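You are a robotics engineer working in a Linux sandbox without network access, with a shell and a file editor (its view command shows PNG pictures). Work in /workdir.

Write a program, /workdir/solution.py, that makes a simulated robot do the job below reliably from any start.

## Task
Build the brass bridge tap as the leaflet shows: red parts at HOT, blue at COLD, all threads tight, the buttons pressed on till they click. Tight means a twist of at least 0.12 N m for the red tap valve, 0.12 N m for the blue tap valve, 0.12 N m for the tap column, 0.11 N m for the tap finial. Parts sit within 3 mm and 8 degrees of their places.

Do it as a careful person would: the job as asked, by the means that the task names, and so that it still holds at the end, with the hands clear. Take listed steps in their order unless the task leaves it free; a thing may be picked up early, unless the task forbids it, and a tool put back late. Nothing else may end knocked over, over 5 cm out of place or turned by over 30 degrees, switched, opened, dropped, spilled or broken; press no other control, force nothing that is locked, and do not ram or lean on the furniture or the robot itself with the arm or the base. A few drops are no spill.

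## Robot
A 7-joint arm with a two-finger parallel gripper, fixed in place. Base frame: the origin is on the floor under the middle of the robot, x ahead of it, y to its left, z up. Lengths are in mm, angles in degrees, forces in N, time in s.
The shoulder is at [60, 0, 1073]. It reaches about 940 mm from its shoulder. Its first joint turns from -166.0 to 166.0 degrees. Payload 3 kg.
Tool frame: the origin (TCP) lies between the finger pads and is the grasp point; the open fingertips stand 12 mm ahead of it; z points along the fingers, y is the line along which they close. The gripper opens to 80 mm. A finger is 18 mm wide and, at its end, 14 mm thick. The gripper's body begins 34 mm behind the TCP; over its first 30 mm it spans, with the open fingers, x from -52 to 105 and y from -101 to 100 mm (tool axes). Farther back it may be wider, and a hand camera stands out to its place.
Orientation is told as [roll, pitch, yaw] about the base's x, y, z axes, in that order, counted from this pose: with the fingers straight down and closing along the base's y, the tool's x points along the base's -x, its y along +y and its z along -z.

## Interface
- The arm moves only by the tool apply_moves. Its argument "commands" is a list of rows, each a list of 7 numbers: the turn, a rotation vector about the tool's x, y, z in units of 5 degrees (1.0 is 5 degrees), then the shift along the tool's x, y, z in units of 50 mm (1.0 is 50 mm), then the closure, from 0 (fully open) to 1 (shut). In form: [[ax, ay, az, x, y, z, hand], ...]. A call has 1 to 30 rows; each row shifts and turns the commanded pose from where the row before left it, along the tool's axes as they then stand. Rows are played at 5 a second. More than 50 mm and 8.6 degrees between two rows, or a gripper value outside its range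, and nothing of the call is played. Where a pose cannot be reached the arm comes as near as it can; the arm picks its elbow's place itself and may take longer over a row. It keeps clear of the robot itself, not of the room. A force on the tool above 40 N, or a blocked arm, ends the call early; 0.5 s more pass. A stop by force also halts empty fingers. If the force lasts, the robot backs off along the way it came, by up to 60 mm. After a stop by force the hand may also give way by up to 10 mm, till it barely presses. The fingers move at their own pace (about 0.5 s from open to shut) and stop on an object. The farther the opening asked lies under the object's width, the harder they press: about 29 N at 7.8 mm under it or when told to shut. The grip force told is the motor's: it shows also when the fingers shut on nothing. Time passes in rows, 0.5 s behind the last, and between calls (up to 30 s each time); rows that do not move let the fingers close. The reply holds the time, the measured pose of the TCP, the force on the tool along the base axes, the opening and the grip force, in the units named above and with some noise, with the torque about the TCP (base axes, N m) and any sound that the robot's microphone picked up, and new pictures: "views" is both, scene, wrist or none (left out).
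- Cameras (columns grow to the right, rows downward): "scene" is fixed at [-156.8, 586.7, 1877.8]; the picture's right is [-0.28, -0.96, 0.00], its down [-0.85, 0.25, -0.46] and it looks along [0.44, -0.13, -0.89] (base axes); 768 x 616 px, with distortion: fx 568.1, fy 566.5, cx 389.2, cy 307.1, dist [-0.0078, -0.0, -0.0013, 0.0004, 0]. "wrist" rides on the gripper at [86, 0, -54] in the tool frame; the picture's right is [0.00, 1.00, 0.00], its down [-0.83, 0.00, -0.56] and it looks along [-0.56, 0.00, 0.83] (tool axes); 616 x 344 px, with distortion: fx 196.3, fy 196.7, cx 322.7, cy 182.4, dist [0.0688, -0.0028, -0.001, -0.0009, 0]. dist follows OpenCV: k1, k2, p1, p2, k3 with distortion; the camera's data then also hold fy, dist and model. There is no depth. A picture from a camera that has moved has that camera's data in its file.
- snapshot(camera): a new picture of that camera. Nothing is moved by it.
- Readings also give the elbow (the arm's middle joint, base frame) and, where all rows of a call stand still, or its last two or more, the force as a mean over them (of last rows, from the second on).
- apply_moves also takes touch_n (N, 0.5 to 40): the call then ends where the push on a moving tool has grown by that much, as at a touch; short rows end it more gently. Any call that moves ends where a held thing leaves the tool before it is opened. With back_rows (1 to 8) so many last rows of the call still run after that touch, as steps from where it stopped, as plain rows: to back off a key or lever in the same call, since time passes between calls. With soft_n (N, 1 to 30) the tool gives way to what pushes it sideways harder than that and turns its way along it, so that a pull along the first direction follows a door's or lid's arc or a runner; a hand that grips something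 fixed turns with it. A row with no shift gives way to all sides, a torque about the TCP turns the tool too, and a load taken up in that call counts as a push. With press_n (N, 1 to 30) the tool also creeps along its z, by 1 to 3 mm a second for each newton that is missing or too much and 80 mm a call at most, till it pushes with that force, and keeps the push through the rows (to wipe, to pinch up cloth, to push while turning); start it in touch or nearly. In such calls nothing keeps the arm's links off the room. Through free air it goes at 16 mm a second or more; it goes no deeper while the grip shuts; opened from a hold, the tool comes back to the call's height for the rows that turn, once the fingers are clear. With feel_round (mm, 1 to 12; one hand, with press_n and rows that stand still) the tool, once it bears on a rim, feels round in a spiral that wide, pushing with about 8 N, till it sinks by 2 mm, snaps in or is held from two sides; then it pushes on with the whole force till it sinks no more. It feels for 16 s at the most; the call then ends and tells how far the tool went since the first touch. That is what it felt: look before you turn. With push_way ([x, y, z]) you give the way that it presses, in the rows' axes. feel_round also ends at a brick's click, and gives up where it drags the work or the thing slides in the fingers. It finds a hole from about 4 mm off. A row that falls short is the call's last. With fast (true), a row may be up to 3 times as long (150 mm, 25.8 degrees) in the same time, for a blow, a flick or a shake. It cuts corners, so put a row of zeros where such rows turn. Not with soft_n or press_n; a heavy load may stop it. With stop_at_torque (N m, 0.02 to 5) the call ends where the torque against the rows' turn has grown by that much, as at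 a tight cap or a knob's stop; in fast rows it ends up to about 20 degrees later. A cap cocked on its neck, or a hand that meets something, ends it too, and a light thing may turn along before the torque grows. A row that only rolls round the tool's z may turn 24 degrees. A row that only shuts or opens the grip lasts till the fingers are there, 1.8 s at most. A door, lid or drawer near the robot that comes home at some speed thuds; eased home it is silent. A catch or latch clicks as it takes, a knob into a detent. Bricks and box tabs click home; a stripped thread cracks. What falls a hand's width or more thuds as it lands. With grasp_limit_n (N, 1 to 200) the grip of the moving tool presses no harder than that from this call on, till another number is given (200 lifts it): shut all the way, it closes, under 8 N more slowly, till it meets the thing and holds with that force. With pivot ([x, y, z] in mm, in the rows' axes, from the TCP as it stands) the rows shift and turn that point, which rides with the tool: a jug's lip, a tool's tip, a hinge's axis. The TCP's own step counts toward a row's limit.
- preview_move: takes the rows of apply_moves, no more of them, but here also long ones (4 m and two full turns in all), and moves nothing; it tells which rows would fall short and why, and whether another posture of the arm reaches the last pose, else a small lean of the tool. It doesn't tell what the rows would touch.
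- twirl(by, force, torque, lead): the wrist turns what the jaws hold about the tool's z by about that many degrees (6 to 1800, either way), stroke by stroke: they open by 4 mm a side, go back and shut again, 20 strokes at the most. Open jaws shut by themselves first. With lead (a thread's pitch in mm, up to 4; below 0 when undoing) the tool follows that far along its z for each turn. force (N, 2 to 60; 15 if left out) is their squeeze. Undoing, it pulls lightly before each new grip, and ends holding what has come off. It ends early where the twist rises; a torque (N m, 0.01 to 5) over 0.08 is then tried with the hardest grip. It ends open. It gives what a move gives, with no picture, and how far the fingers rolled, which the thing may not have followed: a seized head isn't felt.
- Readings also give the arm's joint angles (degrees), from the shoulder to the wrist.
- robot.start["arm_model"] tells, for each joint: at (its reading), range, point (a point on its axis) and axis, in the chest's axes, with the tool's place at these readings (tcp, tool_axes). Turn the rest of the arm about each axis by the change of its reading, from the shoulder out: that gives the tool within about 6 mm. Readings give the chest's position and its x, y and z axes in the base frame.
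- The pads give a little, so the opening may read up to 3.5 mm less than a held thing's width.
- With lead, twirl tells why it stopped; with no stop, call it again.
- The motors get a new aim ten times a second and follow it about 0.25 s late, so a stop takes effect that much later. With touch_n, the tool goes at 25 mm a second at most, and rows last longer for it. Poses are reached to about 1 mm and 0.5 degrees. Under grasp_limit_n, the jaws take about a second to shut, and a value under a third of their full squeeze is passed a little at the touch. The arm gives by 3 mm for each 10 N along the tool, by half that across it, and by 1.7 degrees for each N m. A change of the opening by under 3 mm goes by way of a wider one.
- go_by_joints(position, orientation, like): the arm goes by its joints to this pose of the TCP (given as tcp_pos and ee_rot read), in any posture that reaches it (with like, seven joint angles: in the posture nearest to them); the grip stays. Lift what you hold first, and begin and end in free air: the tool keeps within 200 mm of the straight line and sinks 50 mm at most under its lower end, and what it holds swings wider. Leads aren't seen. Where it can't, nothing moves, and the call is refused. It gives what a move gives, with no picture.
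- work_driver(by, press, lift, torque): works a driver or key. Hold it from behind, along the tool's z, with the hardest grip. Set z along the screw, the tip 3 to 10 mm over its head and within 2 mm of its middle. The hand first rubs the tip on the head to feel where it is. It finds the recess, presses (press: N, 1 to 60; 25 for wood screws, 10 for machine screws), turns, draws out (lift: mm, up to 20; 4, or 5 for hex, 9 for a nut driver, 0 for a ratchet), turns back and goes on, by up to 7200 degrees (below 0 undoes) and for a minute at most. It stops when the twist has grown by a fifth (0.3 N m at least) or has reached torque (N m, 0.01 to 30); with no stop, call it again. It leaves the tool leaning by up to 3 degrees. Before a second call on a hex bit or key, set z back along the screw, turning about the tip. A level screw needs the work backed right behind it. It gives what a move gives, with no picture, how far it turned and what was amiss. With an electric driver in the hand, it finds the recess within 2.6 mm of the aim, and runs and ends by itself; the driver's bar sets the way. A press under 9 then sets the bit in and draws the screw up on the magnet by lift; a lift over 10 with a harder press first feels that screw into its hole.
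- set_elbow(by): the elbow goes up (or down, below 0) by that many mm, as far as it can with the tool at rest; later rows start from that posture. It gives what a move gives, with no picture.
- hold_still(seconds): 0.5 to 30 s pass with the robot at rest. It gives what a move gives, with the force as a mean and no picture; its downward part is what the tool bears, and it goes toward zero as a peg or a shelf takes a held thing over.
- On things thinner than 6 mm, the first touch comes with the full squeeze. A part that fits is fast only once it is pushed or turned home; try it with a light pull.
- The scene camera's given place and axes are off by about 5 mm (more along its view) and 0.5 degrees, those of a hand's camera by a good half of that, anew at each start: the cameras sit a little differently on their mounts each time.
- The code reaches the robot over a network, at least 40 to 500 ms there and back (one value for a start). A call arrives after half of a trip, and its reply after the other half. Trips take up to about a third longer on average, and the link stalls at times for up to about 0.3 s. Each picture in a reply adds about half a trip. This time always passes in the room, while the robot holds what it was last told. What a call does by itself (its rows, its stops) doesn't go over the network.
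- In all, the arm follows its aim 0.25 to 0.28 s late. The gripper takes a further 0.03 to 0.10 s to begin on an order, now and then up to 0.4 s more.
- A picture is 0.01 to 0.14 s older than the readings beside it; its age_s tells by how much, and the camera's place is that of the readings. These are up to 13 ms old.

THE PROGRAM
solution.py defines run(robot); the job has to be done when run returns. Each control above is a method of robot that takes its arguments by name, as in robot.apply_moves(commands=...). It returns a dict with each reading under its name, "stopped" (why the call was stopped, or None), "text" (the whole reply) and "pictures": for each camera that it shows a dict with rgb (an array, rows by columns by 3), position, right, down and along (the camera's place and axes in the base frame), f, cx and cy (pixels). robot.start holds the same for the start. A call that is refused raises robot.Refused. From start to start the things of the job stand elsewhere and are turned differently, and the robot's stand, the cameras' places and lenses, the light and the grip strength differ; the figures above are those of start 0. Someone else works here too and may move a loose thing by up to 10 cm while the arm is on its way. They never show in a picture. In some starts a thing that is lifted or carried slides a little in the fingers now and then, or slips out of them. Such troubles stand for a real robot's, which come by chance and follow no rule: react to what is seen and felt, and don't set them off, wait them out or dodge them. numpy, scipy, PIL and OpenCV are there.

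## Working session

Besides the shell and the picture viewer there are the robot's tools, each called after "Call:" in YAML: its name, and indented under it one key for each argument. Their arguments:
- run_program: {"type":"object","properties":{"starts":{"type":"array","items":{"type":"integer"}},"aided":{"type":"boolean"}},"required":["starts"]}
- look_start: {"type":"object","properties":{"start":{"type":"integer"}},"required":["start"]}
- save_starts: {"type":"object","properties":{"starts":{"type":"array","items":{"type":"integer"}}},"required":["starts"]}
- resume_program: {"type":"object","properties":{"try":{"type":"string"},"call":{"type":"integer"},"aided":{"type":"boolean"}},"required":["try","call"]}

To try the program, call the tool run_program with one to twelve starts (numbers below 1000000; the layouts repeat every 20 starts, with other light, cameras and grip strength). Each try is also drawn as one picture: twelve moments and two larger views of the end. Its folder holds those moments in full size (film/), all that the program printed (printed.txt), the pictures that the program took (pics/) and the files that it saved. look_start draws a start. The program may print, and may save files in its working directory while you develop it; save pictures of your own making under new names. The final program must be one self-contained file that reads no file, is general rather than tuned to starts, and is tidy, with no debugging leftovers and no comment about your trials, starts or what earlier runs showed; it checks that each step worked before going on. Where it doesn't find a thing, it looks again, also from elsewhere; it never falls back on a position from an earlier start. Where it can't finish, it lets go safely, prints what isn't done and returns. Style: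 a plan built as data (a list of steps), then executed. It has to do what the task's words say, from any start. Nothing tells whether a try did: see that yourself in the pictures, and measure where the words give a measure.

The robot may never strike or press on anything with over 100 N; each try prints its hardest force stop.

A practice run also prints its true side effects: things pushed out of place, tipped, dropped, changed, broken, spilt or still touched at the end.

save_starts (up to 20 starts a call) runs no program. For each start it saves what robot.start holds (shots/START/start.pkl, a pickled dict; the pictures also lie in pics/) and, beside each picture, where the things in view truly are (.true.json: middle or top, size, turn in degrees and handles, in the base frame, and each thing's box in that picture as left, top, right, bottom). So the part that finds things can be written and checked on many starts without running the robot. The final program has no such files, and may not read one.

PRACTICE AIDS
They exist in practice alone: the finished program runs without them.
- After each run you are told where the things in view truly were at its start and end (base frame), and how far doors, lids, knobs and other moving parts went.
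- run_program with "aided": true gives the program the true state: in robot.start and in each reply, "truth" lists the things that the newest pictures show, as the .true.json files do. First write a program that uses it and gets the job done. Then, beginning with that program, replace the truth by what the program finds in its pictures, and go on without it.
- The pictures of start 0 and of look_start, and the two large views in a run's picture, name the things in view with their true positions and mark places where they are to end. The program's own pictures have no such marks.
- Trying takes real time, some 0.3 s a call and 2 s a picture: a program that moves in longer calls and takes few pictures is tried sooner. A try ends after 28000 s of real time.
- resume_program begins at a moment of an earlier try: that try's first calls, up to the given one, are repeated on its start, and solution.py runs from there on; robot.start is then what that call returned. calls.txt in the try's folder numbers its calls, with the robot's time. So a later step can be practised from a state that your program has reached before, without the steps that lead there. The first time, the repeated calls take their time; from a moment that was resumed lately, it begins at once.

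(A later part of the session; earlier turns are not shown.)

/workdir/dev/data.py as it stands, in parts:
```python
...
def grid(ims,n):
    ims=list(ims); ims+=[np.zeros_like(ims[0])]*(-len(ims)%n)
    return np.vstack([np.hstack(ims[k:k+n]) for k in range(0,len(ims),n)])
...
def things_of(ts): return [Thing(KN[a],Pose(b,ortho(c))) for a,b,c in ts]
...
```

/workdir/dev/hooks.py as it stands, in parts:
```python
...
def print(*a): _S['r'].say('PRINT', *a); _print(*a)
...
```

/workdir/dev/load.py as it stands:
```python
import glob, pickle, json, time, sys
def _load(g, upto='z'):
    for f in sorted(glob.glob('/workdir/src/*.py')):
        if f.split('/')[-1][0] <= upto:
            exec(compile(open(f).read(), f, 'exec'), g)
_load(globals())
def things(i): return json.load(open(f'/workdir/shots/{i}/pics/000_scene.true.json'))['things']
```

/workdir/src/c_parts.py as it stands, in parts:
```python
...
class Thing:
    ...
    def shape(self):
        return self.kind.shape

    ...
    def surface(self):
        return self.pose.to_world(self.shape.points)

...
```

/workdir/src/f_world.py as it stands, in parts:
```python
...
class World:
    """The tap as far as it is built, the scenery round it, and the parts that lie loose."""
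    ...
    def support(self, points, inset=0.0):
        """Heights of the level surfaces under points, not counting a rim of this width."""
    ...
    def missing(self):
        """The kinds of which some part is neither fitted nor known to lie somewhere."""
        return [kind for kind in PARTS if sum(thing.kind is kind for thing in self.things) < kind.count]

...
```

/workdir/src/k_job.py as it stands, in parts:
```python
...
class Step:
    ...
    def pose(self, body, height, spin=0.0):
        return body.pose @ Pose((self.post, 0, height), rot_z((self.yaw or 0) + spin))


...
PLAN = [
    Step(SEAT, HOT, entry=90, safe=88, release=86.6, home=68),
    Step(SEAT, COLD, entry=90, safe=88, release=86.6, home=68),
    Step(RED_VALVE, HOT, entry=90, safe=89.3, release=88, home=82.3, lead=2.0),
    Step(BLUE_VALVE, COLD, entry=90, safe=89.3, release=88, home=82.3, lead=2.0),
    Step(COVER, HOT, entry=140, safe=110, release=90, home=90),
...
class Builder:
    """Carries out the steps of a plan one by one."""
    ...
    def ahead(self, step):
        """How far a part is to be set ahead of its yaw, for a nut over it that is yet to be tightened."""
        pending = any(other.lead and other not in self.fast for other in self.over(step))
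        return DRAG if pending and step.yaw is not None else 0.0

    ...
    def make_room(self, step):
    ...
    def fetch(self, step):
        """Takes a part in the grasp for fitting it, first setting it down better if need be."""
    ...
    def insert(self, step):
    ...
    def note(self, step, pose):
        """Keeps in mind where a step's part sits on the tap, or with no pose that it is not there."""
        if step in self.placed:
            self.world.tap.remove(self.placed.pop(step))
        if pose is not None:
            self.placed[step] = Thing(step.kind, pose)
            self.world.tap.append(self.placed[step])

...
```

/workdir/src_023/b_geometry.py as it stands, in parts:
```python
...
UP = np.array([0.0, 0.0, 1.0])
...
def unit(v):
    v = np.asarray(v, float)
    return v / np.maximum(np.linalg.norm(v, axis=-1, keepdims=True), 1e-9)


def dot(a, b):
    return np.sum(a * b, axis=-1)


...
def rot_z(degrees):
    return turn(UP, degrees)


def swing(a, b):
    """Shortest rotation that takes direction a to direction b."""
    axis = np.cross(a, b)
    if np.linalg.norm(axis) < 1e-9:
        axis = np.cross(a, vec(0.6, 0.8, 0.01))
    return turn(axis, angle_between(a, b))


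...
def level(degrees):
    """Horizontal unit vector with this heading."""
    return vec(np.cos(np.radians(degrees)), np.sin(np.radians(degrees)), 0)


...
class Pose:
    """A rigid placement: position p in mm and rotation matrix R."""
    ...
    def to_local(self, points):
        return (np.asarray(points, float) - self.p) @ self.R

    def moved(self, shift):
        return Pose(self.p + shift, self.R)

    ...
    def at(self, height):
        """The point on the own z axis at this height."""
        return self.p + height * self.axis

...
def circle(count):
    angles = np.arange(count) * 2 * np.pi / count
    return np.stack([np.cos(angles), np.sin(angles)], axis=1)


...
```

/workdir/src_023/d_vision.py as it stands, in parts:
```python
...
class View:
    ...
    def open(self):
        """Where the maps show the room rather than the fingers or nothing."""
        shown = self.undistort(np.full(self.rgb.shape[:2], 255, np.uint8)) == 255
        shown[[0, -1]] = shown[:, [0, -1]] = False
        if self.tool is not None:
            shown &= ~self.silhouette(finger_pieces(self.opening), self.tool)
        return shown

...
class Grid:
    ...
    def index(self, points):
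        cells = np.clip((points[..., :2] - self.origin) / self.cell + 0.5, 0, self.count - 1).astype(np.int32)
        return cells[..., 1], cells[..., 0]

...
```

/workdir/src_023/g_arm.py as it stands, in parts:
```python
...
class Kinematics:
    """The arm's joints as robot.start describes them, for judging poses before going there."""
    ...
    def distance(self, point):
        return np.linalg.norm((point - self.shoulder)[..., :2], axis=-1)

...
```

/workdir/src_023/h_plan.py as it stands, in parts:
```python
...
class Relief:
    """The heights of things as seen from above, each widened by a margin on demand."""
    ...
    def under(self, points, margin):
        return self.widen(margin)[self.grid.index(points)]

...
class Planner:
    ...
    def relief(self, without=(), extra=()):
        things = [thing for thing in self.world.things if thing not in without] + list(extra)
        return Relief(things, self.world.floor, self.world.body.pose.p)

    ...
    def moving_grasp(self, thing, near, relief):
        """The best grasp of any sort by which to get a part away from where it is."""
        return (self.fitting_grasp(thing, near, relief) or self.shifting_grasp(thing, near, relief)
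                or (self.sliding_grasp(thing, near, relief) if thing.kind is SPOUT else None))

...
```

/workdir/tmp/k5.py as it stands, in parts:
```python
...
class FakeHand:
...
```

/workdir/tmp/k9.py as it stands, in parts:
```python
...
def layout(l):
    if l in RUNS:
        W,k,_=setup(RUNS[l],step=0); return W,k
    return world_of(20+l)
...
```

```bash
cd /workdir && cat src/f_world.py src/j_survey.py; cat dev/build.py dev/hooks.py dev/topple.py
```

```text
# ---------------------------------------------------------------- what is on the table

class World:
    """The tap as far as it is built, the scenery round it, and the parts that lie loose."""

    def __init__(self, body):
        self.body = body
        self.tap = [body]
        self.scenery = []
        self.loose = []
        self.bare_spots = np.empty((0, 3))
        self.usual_match = 0.0

    @property
    def floor(self):
        return self.body.pose.p[2]

    @property
    def things(self):
        return self.tap + self.scenery + self.loose

    def one(self, kind):
        return next(thing for thing in self.things if thing.kind is kind)

    def move_tap(self, pose):
        before = self.body.pose.inverse()
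        for thing in self.tap[1:]:
            thing.pose = pose @ (before @ thing.pose)
        self.body.pose = pose

    def support(self, points, inset=0.0):
        """Heights of the level surfaces under points, not counting a rim of this width."""
        sizes = {BODY: BASE_SIZE, BOARD: BOARD_SIZE, BLOCK: BLOCK_SIZE}
        heights = np.zeros(np.shape(points)[:-1])
        for thing in [self.body, *self.scenery]:
            if thing.kind in sizes:
                length, width, height = sizes[thing.kind]
                x, y, _ = thing.pose.to_local(points).T
                heights = np.maximum(heights, height * (outside(x, y, length, width) < -inset))
        return self.floor + heights

    def standing_spout(self, pose):
        """A spout's pose with its hub set on what is under it, and the ways in which it can then move."""
        pose = Pose((*pose.p[:2], self.support(pose.p) + 1.8), rot_z(pose.yaw) @ turn(vec(0, 1, 0), pose.tilt))
        hinge = pose.R[:, 1]
        nodding = np.r_[np.radians(np.cross(hinge, pose.R @ SPOUT.shape.centre)), hinge]
        return pose, np.column_stack([SLIDE_AND_SPIN, nodding])

    def can_rest(self, thing):
        """Whether a part can stay as it is: on something, in nothing, and with its middle borne."""
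        points = thing.surface[::2]
        if (points[:, 2] - self.support(points, 2.5)).min() < -2.5:
            return False
        touching = points[:, 2] < self.support(points, -1.5) + 1.8
        for other in self.things:
            if other.kind not in (BOARD, BLOCK) and other.near(thing.centre, thing.shape.radius):
                touching |= cKDTree(other.surface).query(points, distance_upper_bound=3)[0] < 3
        ways = circle(12).T
        return touching.any() and ((points[touching] - thing.centre)[:, :2] @ ways).max(0).min() > -1.5

    def missing(self):
        """The kinds of which some part is neither fitted nor known to lie somewhere."""
        return [kind for kind in PARTS if sum(thing.kind is kind for thing in self.things) < kind.count]

    def explain(self, views, things):
        for view in views:
            view.forget()
            for thing in things:
                view.explain(thing, 7 if thing.kind is LEAFLET else 2.5)

    def find_scenery(self, views, robot_place):
        self.explain(views, self.tap)
        pose = spot_leaflet(views, Grid(self.body.pose.p, 520, 4.0), self.floor, robot_place)[1]
        self.scenery = [Thing(LEAFLET, pose)]
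        fit_edges(self.scenery, views, SLIDE_AND_SPIN, (6, 4, 3, 2), self.tap)
        self.explain(views, self.tap + self.scenery)
        for kind, size in ((BOARD, BOARD_SIZE), (BLOCK, BLOCK_SIZE)):
            board = Thing(kind, spot_board(views, Grid(self.body.pose.p, 650, 3.0), self.floor, size)[1])
            fit_edges([board], views, SLIDE_AND_SPIN, (4, 3, 2), self.things)
            self.scenery.append(board)

    def find_peg(self, views):
        """The peg is at one of two corners of its board: under the spout, or else where it shows."""
        pegs = [Thing(PEG, self.one(BOARD).pose @ Pose(PEG_PLACE * (side, side, 1))) for side in (-1, 1)]

        def likelihood(peg):
            covered = any(part.kind is SPOUT and np.linalg.norm(part.pose.p - peg.pose.p) < 15 for part in self.loose)
            return 1.0 if covered else fit_edges([peg], Witnesses(views, peg.centre).views, SLIDE, (2, 1.5, 1.5))
        self.scenery.append(max(pegs, key=likelihood))

    def find_bare_spots(self, views):
        """Places that show plain wood, well within the spread of the things and off the block's holes."""
        grid = Grid(self.body.pose.p, 650, 5.0)
        layers, _ = grid.mosaic(views, self.floor, lambda view: view.evidence[[WOOD]] / 100)
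        rows, columns = np.nonzero(ndimage.minimum_filter(layers[0], 3)[::3, ::3] > 0.2)
        spots = np.insert(grid.place(3 * rows, 3 * columns), 2, self.floor, axis=1)
        certain = [thing for thing in self.things if thing.kind not in (SEAT, SEAL)]
        sides = ConvexHull(np.vstack([thing.pose.to_world(thing.shape.hull)[:, :2] for thing in certain])).equations
        x, y, _ = self.one(BLOCK).pose.to_local(spots).T
        off_holes = (np.abs(x) < 12) | (outside(x, y, *BLOCK_SIZE[:2]) > 0)
        spots = spots[off_holes & ((spots[:, :2] @ sides[:, :2].T + sides[:, 2]).max(1) < -30)]
        self.bare_spots = np.column_stack([spots[:, :2], self.support(spots)])

    def find_parts(self, views, place, reach):
        """Replaces what is believed of the loose parts round a place by what the views show."""
        def in_review(point):
            return np.linalg.norm((point - place)[:2]) < reach and sum(view.shows(point) for view in views) > 1
        doubted = [thing for thing in self.loose if in_review(thing.centre)]
        self.loose = [thing for thing in self.loose if thing not in doubted]
        self.explain(views, self.things)
        candidates = [(thing, Witnesses(views, thing.centre)) for thing in doubted]
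        wanted = [kind for kind in PARTS if sum(thing.kind is kind for thing in self.tap) < kind.count]
        for strength, colour, witnesses in spot_colours(views, place, reach + 80, self.floor):
            if strength > (0.38 if colour == BRASS else 0.2):
                candidates += [(Thing(kind, witnesses.climb(kind.shape, pose, self.floor)[1]), witnesses)
                               for kind in wanted if colour in kind.colours
                               for score, pose in guesses(kind, witnesses, self.floor, 2) if score > 0]
        self.accept(candidates, views)

    def accept(self, candidates, views):
        """Takes up the best (thing, witnesses) candidates in turn; kinds that vie for a place go by their edges."""
        def merit(thing, witnesses):
            return witnesses.weight(thing) * (1.0 if thing.kind in missing else 0.8)
        while candidates:
            missing = self.missing()
            merits = np.array([merit(*candidate) for candidate in candidates])
            if merits.max() < 12:
                break
            place = candidates[merits.argmax()][0].centre
            rivals = {candidates[i][0].kind: candidates[i] for i in np.argsort(merits)
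                      if merits[i] > 0.65 * merits.max() and np.linalg.norm(candidates[i][0].centre - place) < 20}
            candidates = [candidate for candidate in candidates if candidate not in rivals.values()]
            clear = []
            for thing, witnesses in rivals.values():
                if witnesses.agreement(thing) > (0.2 if thing.kind in missing else 0.5):
                    thing.clarity = self.settle(thing, views)
                    plausible = thing.kind in missing or thing.clarity > 0.15 and self.can_rest(thing)
                    if plausible and thing.clarity > 0.115:
                        clear.append((thing, witnesses))
            if clear:
                self.loose.append(max(clear, key=lambda rival: merit(*rival) * np.sqrt(rival[0].clarity))[0])
                for view in views:
                    view.explain(self.loose[-1], 2.5)

    def oddities(self, views, place, reach):
        """Places on the known table where some colour stands out that no known thing accounts for."""
        self.explain(views, self.things)
        table, places = cKDTree(self.bare_spots), []
        for _, _, witnesses in sorted(spot_colours(views, place, reach, self.floor), key=lambda seed: -seed[0]):
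            if table.query(witnesses.place)[0] < 100 and not any(within(25, witnesses.place, places)):
                places.append(witnesses.place)
        return places

    def settle(self, thing, views):
        """Chooses among the ways in which a part may stand or lie there; tells how clearly it shows."""
        kind, floor = thing.kind, self.floor
        witnesses = Witnesses(views, thing.pose.at(kind.anchor))
        options = [(witnesses.climb(kind.shape, pose, floor, spread=0.8)[1], FREE)
                   for pose in [thing.pose] + [pose for _, pose in guesses(kind, witnesses, floor, 3)]]
        options.append((thing.pose, FREE))
        if kind is SPOUT:
            lying = [Thing(kind, pose).rested(spout_flank(pose), self.support(pose.p)) for pose, _ in options
                     if abs(pose.tilt - 96) < 30]
            options += [self.standing_spout(pose) for pose, _ in options if pose.tilt < 30]
            options += [(spout.pose, SLIDE_AND_SPIN) for spout in lying]
        else:
            freedoms = SLIDE_AND_SPIN if kind.period else SLIDE
            supports = set(self.support(thing.centre + 5 * vec((1, 1, 0), (1, -1, 0), (-1, 1, 0), (-1, -1, 0))))
            for support, flip in itertools.product(supports, (0,) if kind.flips or kind.topples else (0, 180)):
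                R = rot_z(thing.pose.yaw) @ turn(vec(1, 0, 0), flip)
                standing = Pose((*thing.centre[:2], support + kind.shape.high[2] * (flip > 0)), R)
                options.append((witnesses.climb(kind.shape, standing, floor, freedoms=freedoms)[1], freedoms))
        near = [other for other in self.things if other.near(thing.centre, 150)]
        choices, merits = witnesses.rate(kind, options, near)
        for i, (choice, (_, freedoms)) in enumerate(zip(choices, options)):
            if kind.flips and choice.pose.tilt > 90:
                choice.pose = choice.pose.turned(turn(choice.pose.R[:, 0], 180), choice.centre)
            if freedoms is not FREE:
                merits[i] += 0.25 if kind in BUTTONS else 0.12
            elif kind is not SPOUT and not self.can_rest(choice):
                merits[i] -= 0.4 if choice.pose.tilt < 65 else 0.15
        thing.pose = choices[merits.argmax()].pose
        return witnesses.clarity(thing, near)

    def tap_agreement(self, views):
        """How well the bridge's brass shows where it is believed to be, and its area in view."""
        pose = self.body.pose
        net, whole = Witnesses(views, self.body.centre, spread=80).areas(BRIDGE, [pose.p], [pose.R])
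        return net[0] / max(whole[0], 1), whole[0]

    def track_tap(self, views, others=()):
        """Fits the tap anew from where it was believed to be; tells whether it is there.

        A single view is trusted only with a small correction.
        """
        before = self.body.pose
        witnesses = Witnesses(views, self.body.centre, spread=80)
        for climb in (False, True):
            body = Thing(BODY, witnesses.climb(BRIDGE, before, -np.inf, 1.5, 9, SLIDE_AND_SPIN)[1] if climb else before)
            self.move_tap(body.pose)
            match = fit_edges([body], views, SLIDE_AND_SPIN, (4, 3, 3, 2, 2, 1.5, 1.5), [*self.tap[1:], *others])
            self.move_tap(body.pose)
            trusted = len(views) > 1 or np.linalg.norm(body.pose.p - before.p) < 2 and body.pose.angle_to(before) < 1
            if trusted and match > 0.45 * self.usual_match and self.tap_agreement(views)[0] > 0.42:
                return True
        self.move_tap(before)
        return False
# ---------------------------------------------------------------- the first look round

USUAL_TABLE_HEIGHT = 900.0


def spot_tap(arm):
    """The body's rough place from the fixed camera, with the arm drawn aside if it hides it."""
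    kinematics = arm.kinematics
    grid = Grid(kinematics.shoulder, 900, 5.0)
    sightings = []
    for bearing in (0, 45, -45):
        sightings.append(spot_body([arm.overview()], grid, USUAL_TABLE_HEIGHT))
        if sightings[-1][0] > 0.22:
            break
        aside = kinematics.shoulder + 330 * level(bearing) + 200 * UP
        arm.go(Pose(aside, kinematics.facing(aside, 0)))
    return Thing(BODY, max(sightings, key=lambda sighting: sighting[0])[1])


def locate_tap(world, views):
    """The body's pose to a few mm, from the sweep's pictures."""
    body = world.body
    grid = Grid(body.pose.p, 300, 4.0)
    sightings = [spot_body(views, grid, world.floor + rise) for rise in range(-60, 61, 20)]
    pose = face_labels(max(sightings, key=lambda sighting: sighting[0])[1], views)
    body.pose = Witnesses(views, pose.at(60), most=7).climb(BODY.shape, pose, -np.inf, 1.6, 9, UPRIGHT)[1]
    fit_edges([body], views, SLIDE_AND_SPIN, (5, 4, 3, 3))


def feel_height(hand):
    """Sets the body's height by touching the middle post with the shut fingers."""
    arm, body = hand.arm, hand.world.body
    poses = [Pose(body.pose.at(RIM_HEIGHT + FINGERTIP + 28), tool_axes(body.pose.yaw + side)) for side in (-90, 90)]
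    poses = cheapest_first(poses, hand.planner.efforts(arm.pose, poses))
    above = hand.planner.first_reachable(poses, lambda pose: [pose], hand.planner.relief()) or poses[0]
    hand.travel(above, width=0.0)
    if arm.go(above.moved(-45 * UP), pace=3, touch_n=3):
        raise Setback("the tap body was not under the fingers")
    arm.play([], rest=6, press_n=3)
    body.pose = Pose((*body.pose.p[:2], arm.pose.p[2] - FINGERTIP - RIM_HEIGHT), body.pose.R)
    arm.go(above, pace=15)


def circle_tap(hand):
    """Close pictures of the body from four sides."""
    kinematics, planner = hand.arm.kinematics, hand.planner
    place, relief = hand.world.body.pose.at(RIM_HEIGHT), planner.relief()
    poses = []
    for twist in (170, 90, 0, -80):
        axes = [kinematics.facing(place, twist, outward) for outward in (0, 10, 20, 30)]
        options = [Pose(place - R @ (CAMERA_PLACE + distance * unit(vec(-0.4, 0, 0.9))), R)
                   for distance in (195, 230, 270) for R in axes]
        options = [pose for pose in planner.in_free_air(options, relief) if pose.p[2] > place[2] + 75]
        poses.append(planner.first_reachable(options, lambda pose: [pose], relief))
    return [hand.look_from(pose, within=np.inf) for pose in poses if pose]


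def calibrate(world, camera, far_views, near_views):
    """Fits the body and the camera's mount together; tells how well they then match the pictures."""
    fit_edges([world.body], far_views, SLIDE_AND_SPIN, (5, 4, 3, 3))
    fit_edges([world.body], far_views, SLIDE_AND_SPIN, (4, 3, 3), camera=camera)
    reaches = [6, 5, 4, 4] + [3] * 6 + [2] * 6 + [1.5] * 4
    return fit_edges([world.body], far_views + near_views, SLIDE_AND_SPIN, reaches, camera=camera)


def survey(arm):
    """Finds the tap, trues up the hand camera on it and maps the table; gives the hand for that world."""
    arm.camera = Camera()
    world = World(spot_tap(arm))
    hand = Hand(arm, world)
    arm.go(arm.pose.moved(max(world.floor + 285 - arm.pose.p[2], 0) * UP))
    views = hand.sweep()
    arm.camera.wood = wood_colour(views)
    locate_tap(world, views)
    world.find_scenery(views, arm.kinematics.shoulder)
    close_views = circle_tap(hand)
    fit_edges([world.body], close_views, SLIDE_AND_SPIN, (6, 4, 3))
    feel_height(hand)
    for view in views:
        view.forget()
    world.usual_match = calibrate(world, arm.camera, views, close_views)
    if world.usual_match < 0.2:
        raise Setback("the pictures of the tap body do not agree")
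    views += close_views
    world.find_scenery(views, arm.kinematics.shoulder)
    world.find_parts(views, world.body.pose.p, TABLE_REACH)
    world.find_peg(views)
    world.find_bare_spots(views)
    hand.check_oddities(views, world.body.pose.p, TABLE_REACH)
    return hand


def first_look(arm):
    """Surveys the table, again if that goes wrong; gives the hand for the job, or None."""
    for _ in range(3):
        try:
            return survey(arm)
        except Setback as setback:
            print(f"first look: {setback}")
            arm.go(arm.pose.moved(max(USUAL_TABLE_HEIGHT + 300 - arm.pose.p[2], 0) * UP), pace=20)
    return None
import glob, sys
parts=[open(f).read().strip('\n') for f in sorted(glob.glob('/workdir/src/*.py'))]
s='\n\n\n'.join(parts)+'\n'
if len(sys.argv)>1:
    s+=open('/workdir/dev/hooks.py').read()
    for extra in sys.argv[2:]: s+='\n'+extra+'\n'
compile(s,'solution.py','exec'); open('/workdir/solution.py','w').write(s); print(len(s.split('\n')),'lines')


# ================= practice hooks
import sys, time, pickle, json, traceback
sys.path.insert(0, '/workdir/dev')
from logrobot import Logged
_plain_run = run
NAMES = {'bridge tap body': BODY, 'valve seat': SEAT, 'valve cover': COVER, 'cross handle': HANDLE, 'spout seal': SEAL, 'swan spout': SPOUT,
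         'red tap valve': RED_VALVE, 'blue tap valve': BLUE_VALVE, 'red tap button': RED_BUTTON, 'blue tap button': BLUE_BUTTON,
         'tap column': COLUMN, 'tap finial': FINIAL}
_S = {}
def _fmt(x): return np.array2string(np.round(np.asarray(x, float), 1), separator=',', suppress_small=True).replace(' ', '')
def _vs_truth(t):
    c = [u for u in (_S['r'].seen or []) if NAMES.get(u['name']) is t.kind]
    s = f"{t.kind.name} c={_fmt(t.centre)} tilt={t.pose.tilt:.0f} m={t.clarity:.2f}"
    if c:
        u = min(c, key=lambda u: np.linalg.norm(t.centre - u['centre'])); s += f" err={_fmt(t.centre - u['centre'])} truetilt={u['tilt']}"
    return s
def _state():
    h = _S.get('hand')
    if not h: return None
    w = h.world; d = lambda ts: [(t.kind.name, t.pose.p, t.pose.R) for t in ts]
    return dict(n=_S['r'].n, tap=d(w.tap), scenery=d(w.scenery), loose=d(w.loose), held=d([h.held] if h.held else []), usual=w.usual_match,
                mount=(h.arm.camera.mount.p, h.arm.camera.mount.R), wood=h.arm.camera.wood, width=h.arm.width, held_width=h.held_width)
def _hook(owner, name, after=None, before=None):
    old = owner[name] if isinstance(owner, dict) else getattr(owner, name)
    def new(*a, **k):
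        if before: _S['r'].say(f'> {name}', before(*a, **k))
        t0 = time.process_time(); out = old(*a, **k)
        if after: _S['r'].say(f'< {name}', after(out, *a, **k), f'cpu={time.process_time() - t0:.1f}')
        return out
    owner.__setitem__(name, new) if isinstance(owner, dict) else setattr(owner, name, new)
def _held(h): return f"held p={_fmt(h.held.pose.p)} tilt={_fmt(Rotation.from_matrix(swing(-UP, h.held.pose.axis)).as_rotvec(degrees=True))}"
_old_init = Hand.__init__
def _init(s, *a): _old_init(s, *a); _S['hand'] = s
Hand.__init__ = _init
_old_look = Arm.look
def _look(s):
    f = sys._getframe(1); names = []
    while f and len(names) < 4:
        if f.f_code.co_name not in ('new', 'look_from', 'look_round', '<listcomp>'): names.append(f.f_code.co_name)
        f = f.f_back
    _S['r'].tag = dict(by=names, step=_S.get('step'), state=_state()); return _old_look(s)
Arm.look = _look
def _begin(s, step):
    _S['step'] = PLAN.index(step); return f"======== {_S['step']} {step} t={s.arm.reply['time']} cpu={time.process_time():.0f}"
_hook(Builder, 'carry_out', before=_begin)
_hook(globals(), 'locate_tap', lambda o, w, v: _vs_truth(w.body))
_hook(globals(), 'feel_height', lambda o, h: h.world.floor)
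_hook(globals(), 'calibrate', lambda o, w, c, *a: f"{o:.2f} {_vs_truth(w.body)} mount={_fmt(c.mount.p)}")
def _surveyed(h, arm):
    pickle.dump(h.world.bare_spots, open('bare.pkl', 'wb'))
    return f"missing={[k.name for k in h.world.missing()]} spots={len(h.world.bare_spots)}"
_hook(globals(), 'survey', _surveyed)
_hook(Hand, 'inspect', lambda o, *a, **k: o and _vs_truth(o))
_old_review = Hand.review
def _review(s, views, place, reach):
    pickle.dump(dict(n=_S['r'].n, count=len(views), place=place, reach=reach, state=_state()), open('reviews.pkl', 'ab')); _old_review(s, views, place, reach)
Hand.review = _review
_hook(Hand, 'sweep', before=lambda s, *a: '')
_hook(Hand, 'look_about', lambda o, s, p: [k.name for k in s.world.missing()], lambda s, p: _fmt(p))
_hook(World, 'oddities', lambda o, *a: _fmt(o))
_hook(Hand, 'find_tap', before=lambda s: '')
_hook(Hand, 'unwind', lambda o, s: s.arm.reply['joint angles'], lambda s: s.arm.reply['joint angles'])
_hook(Hand, 'pick', lambda o, s, t, g: f"{_held(s)} w={s.held_width}", lambda s, t, g: f"{t.kind.name} cost={g.cost:.1f} open={g.opening} lean={angle_between((t.pose @ g.tool).axis, -UP):.0f}")
_hook(Hand, 'slide', lambda o, s, t, g: _vs_truth(t), lambda s, t, g: _fmt(g.slide))
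_hook(Hand, 'measure_held', lambda o, s, *a, **k: _held(s))
_hook(Hand, 'put_down', lambda o, s, *a: _vs_truth(s.world.loose[-1]), lambda s, *a: '')
_hook(World, 'track_tap', lambda o, s, *a, **k: f"{o} p={_fmt(s.body.pose.p)} yaw={s.body.pose.yaw:.2f}")
_hook(Builder, 'shift', before=lambda s, t, *a, **k: t.kind.name)
_plain_foot = Builder.foot_height
def _gauged(o, s, step, views):
    if o is None: return f'{step} None views={len(views)}'
    a, b = s.spins(step, o)
    return f'{step} dz={o.p[2] - s.world.floor - step.home:.1f} yaw={a - b:.1f} tilt={o.tilt:.0f} views={len(views)}'
_hook(Builder, 'gauge', _gauged)
_hook(Builder, 'retake', before=lambda s, t: str(t))
_hook(Builder, 'lower', lambda o, s, *a, **k: f"{o} foot={_plain_foot(s):.1f}")
_print = print
def print(*a): _S['r'].say('PRINT', *a); _print(*a)
def run(robot):
    _S['r'] = r = Logged(robot)
    pickle.dump(robot.start, open('start.pkl', 'wb'))
    try:
        _plain_run(r)
    except Exception:
        r.say(traceback.format_exc()); _print(traceback.format_exc()[-600:])
    import resource
    r.say('end cpu', time.process_time(), 'MB', resource.getrusage(resource.RUSAGE_SELF).ru_maxrss // 1024)
# practice: lay the spout on its side before its step, in some layouts
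from logrobot import which
_carry = Builder.carry_out
def _topple(b, step):
    lay = which(_S['r'])
    if step is SPOUT_STEP and lay in (0, 2, 4, 8) and not _S.get('toppled'):
        _S['toppled'] = True
        try:
            b.fetch(step); arm = b.arm; hand = b.hand
            pose = b.planner.putting_pose(hand.held, hand.held_width, arm.pose, b.coming())
            hand.travel(pose.moved(30 * UP)); part = arm.pose @ hand.held.pose
            way = unit(part.R[:, 0] * (1, 1, 0))
            arm.go(arm.pose.turned(turn(way, 18 if lay % 4 else -18), arm.pose.p), pace=5)
            arm.go(arm.pose.moved(-45 * UP), pace=2.5, touch_n=2.5)
            b.world.loose.append(Thing(SPOUT, arm.pose @ hand.held.pose)); hand.let_go(30)
            _S['r'].say('toppled')
        except Setback as e: _S['r'].say('topple failed', e)
    return _carry(b, step)
Builder.carry_out = _topple
```

```bash
cd /workdir && cat tmp/k9.py; echo ------; cat tmp/k5.py; echo ------; cat tmp/k10.py; echo -----; cat dev/ed.py dev/tr.sh dev/plot.py; ls runs | tail; ls tmp/states | head -50; df -h . | tail -1; nproc
```

```text
import sys,os; sys.path.insert(0,'/workdir/tmp')
from k5 import *
from plot import setup,top
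RUNS={}
for f in sorted(glob.glob('tmp/states/*.pkl')):
    run=f.split('/')[-1][:-4]
    if run[:3] in('013','014','015','016','021'): RUNS[int(run.split('start')[1])%20]=run
def layout(l):
    if l in RUNS:
        W,k,_=setup(RUNS[l],step=0); return W,k
    return world_of(20+l)
if __name__=='__main__':
    for l in map(int,sys.argv[1:]):
        print('layout',l,RUNS.get(l),flush=True)
        try: W,k=layout(l)
        except Exception as e: print('  none',repr(e)[:80]); continue
        if W.missing(): print('  missing',[x.name for x in W.missing()]); continue
        dry(W,k)
------
import sys; sys.path.insert(0,'/workdir/dev')
from data import *
cal=pickle.load(open('tmp/cal2.pkl','rb'))
def world_of(n):
    if n==49:
        p=[p for p in wrist_pics('013_start49') if p['tag']['step']==0][0]; W=world_at(p); W.bare_spots=pickle.load(open('runs/013_start49/bare.pkl','rb'))
        return W,Kinematics(pickle.load(open('runs/013_start49/start.pkl','rb')))
    T=things_of(pickle.load(open(f'tmp/world{n}.pkl','rb')))
    W=World(T[0]); W.scenery=[t for t in T[1:] if t.kind not in PARTS]; W.loose=[t for t in T if t.kind in PARTS]
    s=pickle.load(open(f'runs/011_start{n}/start.pkl','rb')); k=Kinematics(s)
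    cam=Camera(Pose(*cal[n]['mount'])); vs=survey_views(n,cam); cam.wood=wood_colour(vs)
    for t in W.loose:
        if t.kind in(RED_BUTTON,BLUE_BUTTON,SEAL,SEAT) and 0<t.pose.tilt<43 and not(n in(27,28) and t.kind is SEAL): t.pose=Pose((*t.centre[:2],W.support(t.centre)))
    W.explain(vs,W.things); W.find_bare_spots(vs); return W,k
class FakeArm:
    heard=set()
class FakeHand:
    def __init__(s,W,k): s.world=W; s.planner=Planner(k,W); s.arm=FakeArm(); s.arm.pose=Pose(W.body.pose.at(250),k.facing(W.body.pose.p,45)); s.held=None; s.k=k
    def inspect(s,t,near=None): return t
    def search(s,k): return [t for t in s.world.loose if t.kind is k]
    def pick(s,t,g):
        s.world.loose.remove(t); s.held=Thing(t.kind,g.tool.inverse()); s.w=g.grip.width; s.arm.pose=t.pose@g.tool; s.last=f'{t.kind.name} r={s.k.distance(t.centre):.0f} tilt {t.pose.tilt:.0f} cost {g.cost:.0f} lean {angle_between(s.arm.pose.axis,-UP):.0f} at {g.tool.p.round()}'
    def slide(s,t,g): print('     slide',t.kind.name,g.slide.round()); t.pose=t.pose.moved(g.slide)
    def put_down(s,res,sh=()):
        t0=time.time(); p=s.planner.putting_pose(s.held,s.w,s.arm.pose,res,sh)
        if not p: print('     NO PUT',s.last); s.held=None; raise Impasse('x')
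        t=Thing(s.held.kind,p@s.held.pose); tilt=angle_between(t.pose.R@t.kind.rest[2],UP); tilt=min(tilt,180-tilt) if t.kind.flips else tilt
        print('     shift',s.last,f'-> lean {angle_between(p.axis,-UP):.0f} tilt {tilt:.0f} r={s.k.distance(t.centre):.0f} moved {np.linalg.norm(p.p-s.arm.pose.p):.0f} cpu {time.time()-t0:.1f}')
        if t.kind is SPOUT and tilt>45: t=t.rested(spout_flank(t.pose),s.world.support(t.pose.p))
        if tilt<t.kind.steady and t.kind is not SPOUT: t.pose=Pose((*t.centre[:2],s.world.support(t.centre)),rot_z(t.pose.yaw))
        s.world.loose.append(t); s.held=None; s.arm.pose=p
def dry(W,k,steps=PLAN[:-1],before=None):
    H=FakeHand(W,k); B=Builder(H,PLAN)
    for s in PLAN[:PLAN.index(steps[0])]: B.placed[s]=None
    for step in steps:
        for a in range(3):
            try:
                t0=time.time(); B.make_room(step)
                if before and a==0: before(W,step)
                B.fetch(step); spin=B.choose_spin(step); H.held=None; B.note(step,step.pose(W.body,step.home,spin)); B.fast.add(step)
                off=B.spins(step,B.placed[step].pose)
                if time.time()-t0>12 or abs(off[0]-off[1])>1: print('   ',step,'spin',spin,'cpu',round(time.time()-t0))
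                break
            except Setback as e: print('   ',step,'SETBACK',e)
            except Impasse as e: print('   ',step,'IMPASSE',e); break
        else: print('FAILED',step); return
    step=SPOUT_STEP; part=B.placed[step]; spin,right=B.spins(step,part.pose); relief = B.planner.relief([part, *map(B.placed.get, B.over(step))])
    if not B.planner.fitting_grasp(part,H.arm.pose,relief,places=[step.pose(W.body,step.release,a) for a in (spin,right)]): print('FAILED swivel')
if __name__=='__main__':
  for n in map(int,sys.argv[1:]):
    print(n,flush=True); dry(*world_of(n))
------
import sys,os,copy,io,contextlib; sys.path.insert(0,'/workdir/tmp')
from k9 import *
def clone(W):
    V=World(Thing(BODY,W.body.pose)); V.scenery=W.scenery; V.loose=[Thing(t.kind,t.pose) for t in W.loose]; V.bare_spots=W.bare_spots; return V
rng=np.random.default_rng(int(sys.argv[1]))
for l in map(int,sys.argv[2:]):
    W,k=layout(l)
    for t in list(W.loose):
        if sum(u.kind is t.kind for u in W.loose)>t.kind.count and t.pose.tilt>50: W.loose.remove(t)
    H=FakeHand(W,k); B=Builder(H,PLAN); tot=bad=0
    for step in PLAN[:-1]:
        with contextlib.redirect_stdout(io.StringIO()):
            for a in range(4):
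                try: B.make_room(step); break
                except Setback: pass
        if PLAN.index(step)>=8:
          for trial in range(5):
            V=clone(W); H2=FakeHand(V,k); B2=Builder(H2,PLAN); B2.fast=set(B.fast)
            for s,t in B.placed.items(): B2.note(s,t.pose)
            t=[t for t in V.loose if t.kind is step.kind][0]; rel=H2.planner.relief([t])
            for _ in range(200):
                d=rng.uniform(50,100)*level(rng.uniform(0,360)); u=Thing(t.kind,t.pose.moved(d).turned(rot_z(rng.uniform(-30,30)),t.centre+d))
                if rel.under(u.surface,9).max()<V.floor+1 and cKDTree(V.bare_spots).query(u.centre)[0]<60: break
            else: continue
            V.loose=[x for x in V.loose if x.kind is not t.kind]+[t]
            t.pose=u.pose.moved((V.floor-u.surface[:,2].min())*UP); tot+=1; p0=t.centre; im=None
            out=io.StringIO()
            try:
                with contextlib.redirect_stdout(out): B2.fetch(step); B2.choose_spin(step)
            except (Setback,Impasse) as e:
                bad+=1; print(l,step,W.body.pose.to_local(p0).round(),e,out.getvalue().count('shift'),flush=True); cv2.imwrite(f'tmp/bad_{l}_{PLAN.index(step)}_{trial}.png',top(V,span=800,size=500))
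        with contextlib.redirect_stdout(io.StringIO()): B.fetch(step); spin=B.choose_spin(step)
        H.held=None; B.note(step,step.pose(W.body,step.home,B.ahead(step))); B.fast.add(step)
    print('layout',l,bad,'of',tot,flush=True)
-----
def sub(name,old,new,count=1):
    p=f'/workdir/src/{name}.py'; s=open(p).read()
    assert s.count(old)>=1,(name,old[:70]); assert count!=1 or s.count(old)==1,('many',name,old[:70])
    open(p,'w').write(s.replace(old,new))
def swap(name,start,end,new):
    """replaces from the line containing start up to (not including) end"""
    p=f'/workdir/src/{name}.py'; s=open(p).read(); assert s.count(start)==1,(s.count(start),start)
    i=s.index(start); j=s.index(end,i+len(start)) if end else len(s)
    open(p,'w').write(s[:i]+new+s[j:])
#!/bin/bash
# trace summary: tr.sh run [from-step] [to-step] [width]
awk -v a="${2:--1}" -v b="${3:-99}" 'BEGIN{s=-1} /========/{s=$5} s>=a && s<=b' $1/trace.txt | grep -E "^#|twirl|stopped|heard|reach|press" | sed 's/the force on the tool changed by as much as was asked.*got/TOUCH/; s/apply_ comma/n/; s/; the commanded pose is now the measured one//; s/ cpu=0\.[0-9]$//; s/ r=\[[^]]*\]//; s/mean force: \[[^]]*\]//' | cut -c1-${4:-220}
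import sys; sys.path.insert(0,'/workdir/dev')
from data import *
def states(run): return pickle.load(open(f'/workdir/tmp/states/{run}.pkl','rb'))
def setup(run,n=0,step=None):
    S=[s for s in states(run) if s['tag']['state'] and s['n']>=n and (step is None or s['tag']['step']==step)]
    W=world_at(S[0]); W.bare_spots=pickle.load(open(f'/workdir/runs/{run}/bare.pkl','rb'))
    return W,Kinematics(pickle.load(open(f'/workdir/runs/{run}/start.pkl','rb'))),S[0]
def top(W,tools=(),extra=(),centre=None,span=900,size=900,spots=True):
    c=W.body.pose.p if centre is None else centre; im=np.full((size,size,3),235,'u1')
    px=lambda P:np.stack([size/2-(P[...,1]-c[1])*size/span,size/2-(P[...,0]-c[0])*size/span],-1).round().astype(int)
    if spots:
        for q in px(W.bare_spots): cv2.circle(im,tuple(q),1,(200,200,200),-1)
    P=np.vstack([t.surface for t in [*W.things,*extra]]); P=P[np.argsort(P[:,2])]
    col=cv2.applyColorMap(np.clip((P[:,2]-W.floor)*1.0,0,255).astype('u1')[:,None],cv2.COLORMAP_JET)[:,0]
    for q,k in zip(px(P),col): cv2.circle(im,tuple(q),1,k.tolist(),-1)
    for t in W.loose: cv2.putText(im,t.kind.name,tuple(px(t.centre)+8),0,0.35,(0,0,0),1)
    for T in tools:
        for q in px(T.to_world(np.vstack([HAND_POINTS[HAND_POINTS[:,2]>-60],finger_points(30,30)[::5]]))): cv2.circle(im,tuple(q),1,(255,0,255),-1)
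    return im
023_start110
023_start111
023_start112
023_start113
023_start114
023_start115
023_start116
023_start117
023_start118
023_start119
013_start40.pkl
013_start42.pkl
013_start49.pkl
013_start54.pkl
014_start38.pkl
014_start42.pkl
014_start54.pkl
015_start33.pkl
015_start45.pkl
015_start47.pkl
015_start48.pkl
015_start50.pkl
015_start69.pkl
016_start41.pkl
016_start44.pkl
016_start46.pkl
016_start51.pkl
016_start52.pkl
016_start55.pkl
016_start65.pkl
016_start70.pkl
017_start41.pkl
018_start41.pkl
019_start51.pkl
019_start55.pkl
019_start65.pkl
020_start51.pkl
020_start55.pkl
020_start65.pkl
021_start32.pkl
021_start34.pkl
021_start36.pkl
021_start37.pkl
021_start39.pkl
021_start43.pkl
021_start53.pkl
021_start61.pkl
021_start67.pkl
021_start75.pkl
021_start89.pkl
021_start90.pkl
022_start49.pkl
022_start50.pkl
022_start60.pkl
022_start62.pkl
022_start64.pkl
022_start66.pkl
022_start68.pkl
022_start72.pkl
022_start73.pkl
/dev/vda        252G  3.0G   79G   4% /
2
```

```bash
cd /workdir && cat > tmp/m1.py <<'EOF'
# makes cases: the step's part dropped somewhere near its way to the post
import sys,os,copy,io,contextlib; sys.path.insert(0,'/workdir/tmp')
from k9 import *
def com(kind):
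    s=kind.shape; v=dot(s.points,s.normals)*s.area/3
    return (s.points*0.75*v[:,None]).sum(0)/v.sum()
def resting(kind,rng):
    h=kind.shape.hull-com(kind); d=unit(rng.normal(size=3)); f=lambda d:(h@d.T).max(0)
    for r in (0.15,0.15,0.05,0.02,0.005):
        for _ in range(25):
            c=unit(d+r*rng.normal(size=(12,3))*0.5); v=f(c)
            if v.min()<f(d): d=c[v.argmin()]
    return rot_z(rng.uniform(0,360))@swing(d,-UP)
def dump(ts): return [(t.kind.name,t.pose.p,t.pose.R) for t in ts]
if __name__=='__main__':
  for l in map(int,sys.argv[1:]):
    rng=np.random.default_rng(l); W,k=layout(l); cases=[]
    for t in list(W.loose):
        if sum(u.kind is t.kind for u in W.loose)>t.kind.count and t.pose.tilt>50: W.loose.remove(t)
    if W.missing(): print('layout',l,'missing'); continue
    H=FakeHand(W,k); B=Builder(H,PLAN); table=cKDTree(W.bare_spots)
    for i,step in enumerate(PLAN[:-1]):
        with contextlib.redirect_stdout(io.StringIO()):
            for a in range(4):
                try: B.make_room(step); break
                except Setback: pass
            B.fetch(step)
        a,b=H.arm.pose.p,step.pose(W.body,0).p; rel=H.planner.relief()
        low=Relief([],W.floor,W.body.pose.p)
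        for t in W.things:
            P=t.surface; P=P[P[:,2]<W.floor+100]; np.maximum.at(low.heights,low.grid.index(P),P[:,2].astype('f4'))
        for trial in range(8):
            for _ in range(300):
                R=resting(step.kind,rng); c=a+(b-a)*rng.uniform()+rng.normal(size=3)*60
                u=Thing(step.kind,Pose(c-R@step.kind.shape.centre,R)); z=W.support(c); u.pose=u.pose.moved((z-u.surface[:,2].min())*UP)
                def free(u):
                    P=u.surface[::2]; return (P[:,2]-low.under(P,1.5)).min()>-0.7 and (P[:,2]-W.support(P)).min()>-0.7 and W.support(u.centre)==z
                if free(u) and (table.query(u.centre)[0]<90 or z>W.floor): break
            else: continue
            if trial%2:
                d=level(rng.uniform(0,360))
                for _ in range(100):
                    v=Thing(u.kind,u.pose.moved(d))
                    if not free(v): break
                    u=v
            cases.append(dict(l=l,i=i,tap=dump(W.tap),scenery=dump(W.scenery),loose=dump(W.loose+[u])))
        H.held=None; B.note(step,step.pose(W.body,step.home,B.ahead(step))); B.fast.add(step)
    pickle.dump((cases,W.bare_spots,{a:(v if not isinstance(v,Pose) else (v.p,v.R)) for a,v in k.__dict__.items()}),open(f'tmp/cases{l}.pkl','wb')); print('layout',l,len(cases),flush=True)
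EOF
sed -n 1,30p dev/data.py
export OMP_NUM_THREADS=1; (time python tmp/m1.py 0 2 4 6 8 10 12 14 16 18) > tmp/m1a.log 2>&1 & (python tmp/m1.py 1 3 5 7 9 11 13 15 17) > tmp/m1b.log 2>&1; wait; cat tmp/m1a.log tmp/m1b.log
```

```text
import sys; sys.path.insert(0,'/workdir/dev')
from load import *
from logrobot import read_pics
np.set_printoptions(suppress=True,linewidth=200)
NAMES={'bridge tap body':BODY,'valve seat':SEAT,'valve cover':COVER,'cross handle':HANDLE,'spout seal':SEAL,'swan spout':SPOUT,'red tap valve':RED_VALVE,'blue tap valve':BLUE_VALVE,
 'red tap button':RED_BUTTON,'blue tap button':BLUE_BUTTON,'tap column':COLUMN,'tap finial':FINIAL,'parts block':BLOCK,'parts board':BOARD,'leaflet':LEAFLET}
def tool_of(rd): return Pose(rd['tcp_pos'],Rotation.from_euler('xyz',rd['ee_rot'],degrees=True).as_matrix()@DOWNWARD)
def view_of(p,cam): return View(p['pictures']['wrist'],cam,tool_of(p['reading']),p['reading']['gripper_width'])
def survey_views(n,cam): return [view_of(p,cam) for p in read_pics(f'/workdir/runs/011_start{n}')[:13]]
def grid(ims,n):
    ims=list(ims); ims+=[np.zeros_like(ims[0])]*(-len(ims)%n)
    return np.vstack([np.hstack(ims[k:k+n]) for k in range(0,len(ims),n)])
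def paint(view):
    col=np.array([(0,200,255),(0,0,0),(255,255,255),(90,90,90),(0,0,255),(255,80,0),(120,0,120),(0,90,0)],'f4')
    return np.clip(np.tensordot(np.maximum(view.evidence,0)/100,col,(0,0)),0,255).astype('u1')
def outline(view,things,im=None,col=(0,255,0)):
    im=view.rgb[:,:,::-1].copy() if im is None else im
    z=im.shape[1]/view.rgb.shape[1]
    for t in things:
        X=t.shape.contours(t.pose.to_local(view.eye),600)[0]
        for q in view.project(t.pose.to_world(X)):
            if abs(q).max()<2000: cv2.circle(im,tuple(((q+0.5)*z-0.5).round().astype(int)),0,col,-1)
    return im
def crop(view,things,centre,w=90,size=250,draw=True):
    d=unit(centre-view.eye); ex=unit(np.cross(d,UP+1e-3)); ey=np.cross(d,ex); D=np.linalg.norm(centre-view.eye)
    a,b=np.meshgrid(*[(np.arange(size)-size/2)*w/size]*2)
    im=cv2.remap(view.rgb,view.project(centre+a[...,None]*ex+b[...,None]*ey).astype('f4'),None,cv2.INTER_CUBIC)[:,:,::-1].copy()
    for t in things if draw else []:
        X=t.pose.to_world(t.shape.contours(t.pose.to_local(view.eye),500)[0])-view.eye
        for q in np.stack([X@ex,X@ey],1)/(X@d)[:,None]*D*size/w+size/2: cv2.circle(im,tuple(q.round().astype(int)),0,(0,255,0),-1)
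layout 0 120
layout 2 120
layout 4 120
layout 6 120
layout 8 120
layout 10 120
layout 12 120
layout 14 120
layout 16 120
layout 18 120

real	1m8.503s
user	1m7.338s
sys	0m0.538s
layout 1 120
layout 3 120
layout 5 120
layout 7 120
layout 9 120
layout 11 120
layout 13 120
layout 15 120
layout 17 120
```

```bash
cd /workdir && cat > tmp/m2.py <<'EOF'
# which dropped parts have no grasp
import sys,os,copy,io,contextlib; sys.path.insert(0,'/workdir/tmp')
from k9 import *
def cases_of(l):
    cases,bare,kd=pickle.load(open(f'tmp/cases{l}.pkl','rb')); k=Kinematics.__new__(Kinematics); k.__dict__.update(kd); k.tool=Pose(*kd['tool'])
    for n,c in enumerate(cases):
        tap=things_of(c['tap']); W=World(tap[0]); W.tap=tap; W.scenery=things_of(c['scenery']); W.loose=things_of(c['loose']); W.bare_spots=bare
        yield (l,n),c['i'],W,k
def graspable(W,k):
    H=FakeHand(W,k); t=W.loose[-1]
    return H.planner.moving_grasp(t,H.arm.pose,H.planner.relief(W.loose))
if __name__=='__main__':
    tag=sys.argv[1]; out={}
    for l in map(int,sys.argv[2:]):
        for key,i,W,k in cases_of(l):
            t=W.loose[-1]; t0=time.time(); g=graspable(W,k)
            out[key]=(i,t.kind.name,bool(g),round(t.pose.tilt),W.body.pose.to_local(t.centre).round(),round(k.distance(t.centre)),time.time()-t0)
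    pickle.dump(out,open(f'tmp/res_{tag}.pkl','wb'))
EOF
export OMP_NUM_THREADS=1; (time python tmp/m2.py a0 0 2 4 6 8 10 12 14 16 18) > tmp/m1a.log 2>&1 & (python tmp/m2.py a1 1 3 5 7 9 11 13 15 17) > tmp/m1b.log 2>&1; wait; cat tmp/m1a.log tmp/m1b.log
cat > tmp/m3.py <<'EOF'
import pickle,sys,collections,numpy as np
R={}
for t in sys.argv[1:]: R.update(pickle.load(open(f'tmp/res_{t}.pkl','rb')))
C=collections.defaultdict(lambda:[0,0,0,0])
for key,(i,name,ok,tilt,p,r,cpu) in R.items():
    c=C[i,name]; c[0]+=1; c[1]+=not ok; c[2]+=(not ok) and abs(p[0])<135 and abs(p[1])<55; c[3]+=(not ok) and 40<tilt<140
for k in sorted(C): print(k,C[k])
print(np.sum(list(C.values()),0),'cpu max',max(v[-1] for v in R.values()))
EOF
python tmp/m3.py a0 a1
```

```text
real	5m49.692s
user	5m38.050s
sys	0m9.248s
(0, 'seat') [152, 34, np.int64(12), 26]
(1, 'seat') [152, 34, np.int64(15), 29]
(2, 'red valve') [152, 33, np.int64(11), 33]
(3, 'blue valve') [152, 43, np.int64(8), 43]
(4, 'cover') [152, 17, np.int64(9), 17]
(5, 'cover') [152, 16, np.int64(11), 16]
(6, 'handle') [152, 12, np.int64(7), 0]
(7, 'handle') [152, 8, np.int64(6), 0]
(8, 'red button') [152, 39, np.int64(9), 32]
(9, 'blue button') [152, 42, np.int64(10), 33]
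(10, 'column') [152, 9, np.int64(5), 9]
(11, 'seal') [152, 31, np.int64(11), 21]
(12, 'spout') [152, 24, np.int64(15), 13]
(13, 'seal') [152, 38, np.int64(14), 15]
(14, 'finial') [152, 51, np.int64(17), 45]
[2280  431  160  332] cpu max 8.531236171722412
```

```bash
cd /workdir && cat > tmp/m4.py <<'EOF'
import sys; sys.path.insert(0,'/workdir/tmp')
from m2 import *
R={}
for t in sys.argv[2:]: R.update(pickle.load(open(f'tmp/res_{t}.pkl','rb')))
bad=[k for k,v in R.items() if not v[2]]; rng=np.random.default_rng(int(sys.argv[1])); pick={bad[i] for i in rng.permutation(len(bad))[:30]}
ims=[]
for l in sorted({k[0] for k in pick}):
    for key,i,W,k in cases_of(l):
        if key in pick:
            t=W.loose.pop(); im=top(W,centre=t.centre,span=330,size=220,spots=False)
            c=t.centre
            for P in t.surface: cv2.circle(im,(int(110-(P[1]-c[1])/1.5),int(110-(P[0]-c[0])/1.5)),0,(255,0,255),-1)
            cv2.putText(im,f'{key} {t.kind.name} t{t.pose.tilt:.0f} r{R[key][5]}',(2,12),0,0.38,(0,120,0),1); im[0]=im[:,0]=0; ims.append(im)
cv2.imwrite('tmp/bad.png',grid(ims,6))
EOF
python tmp/m4.py 0 a0 a1
```

```text
(no output)
```

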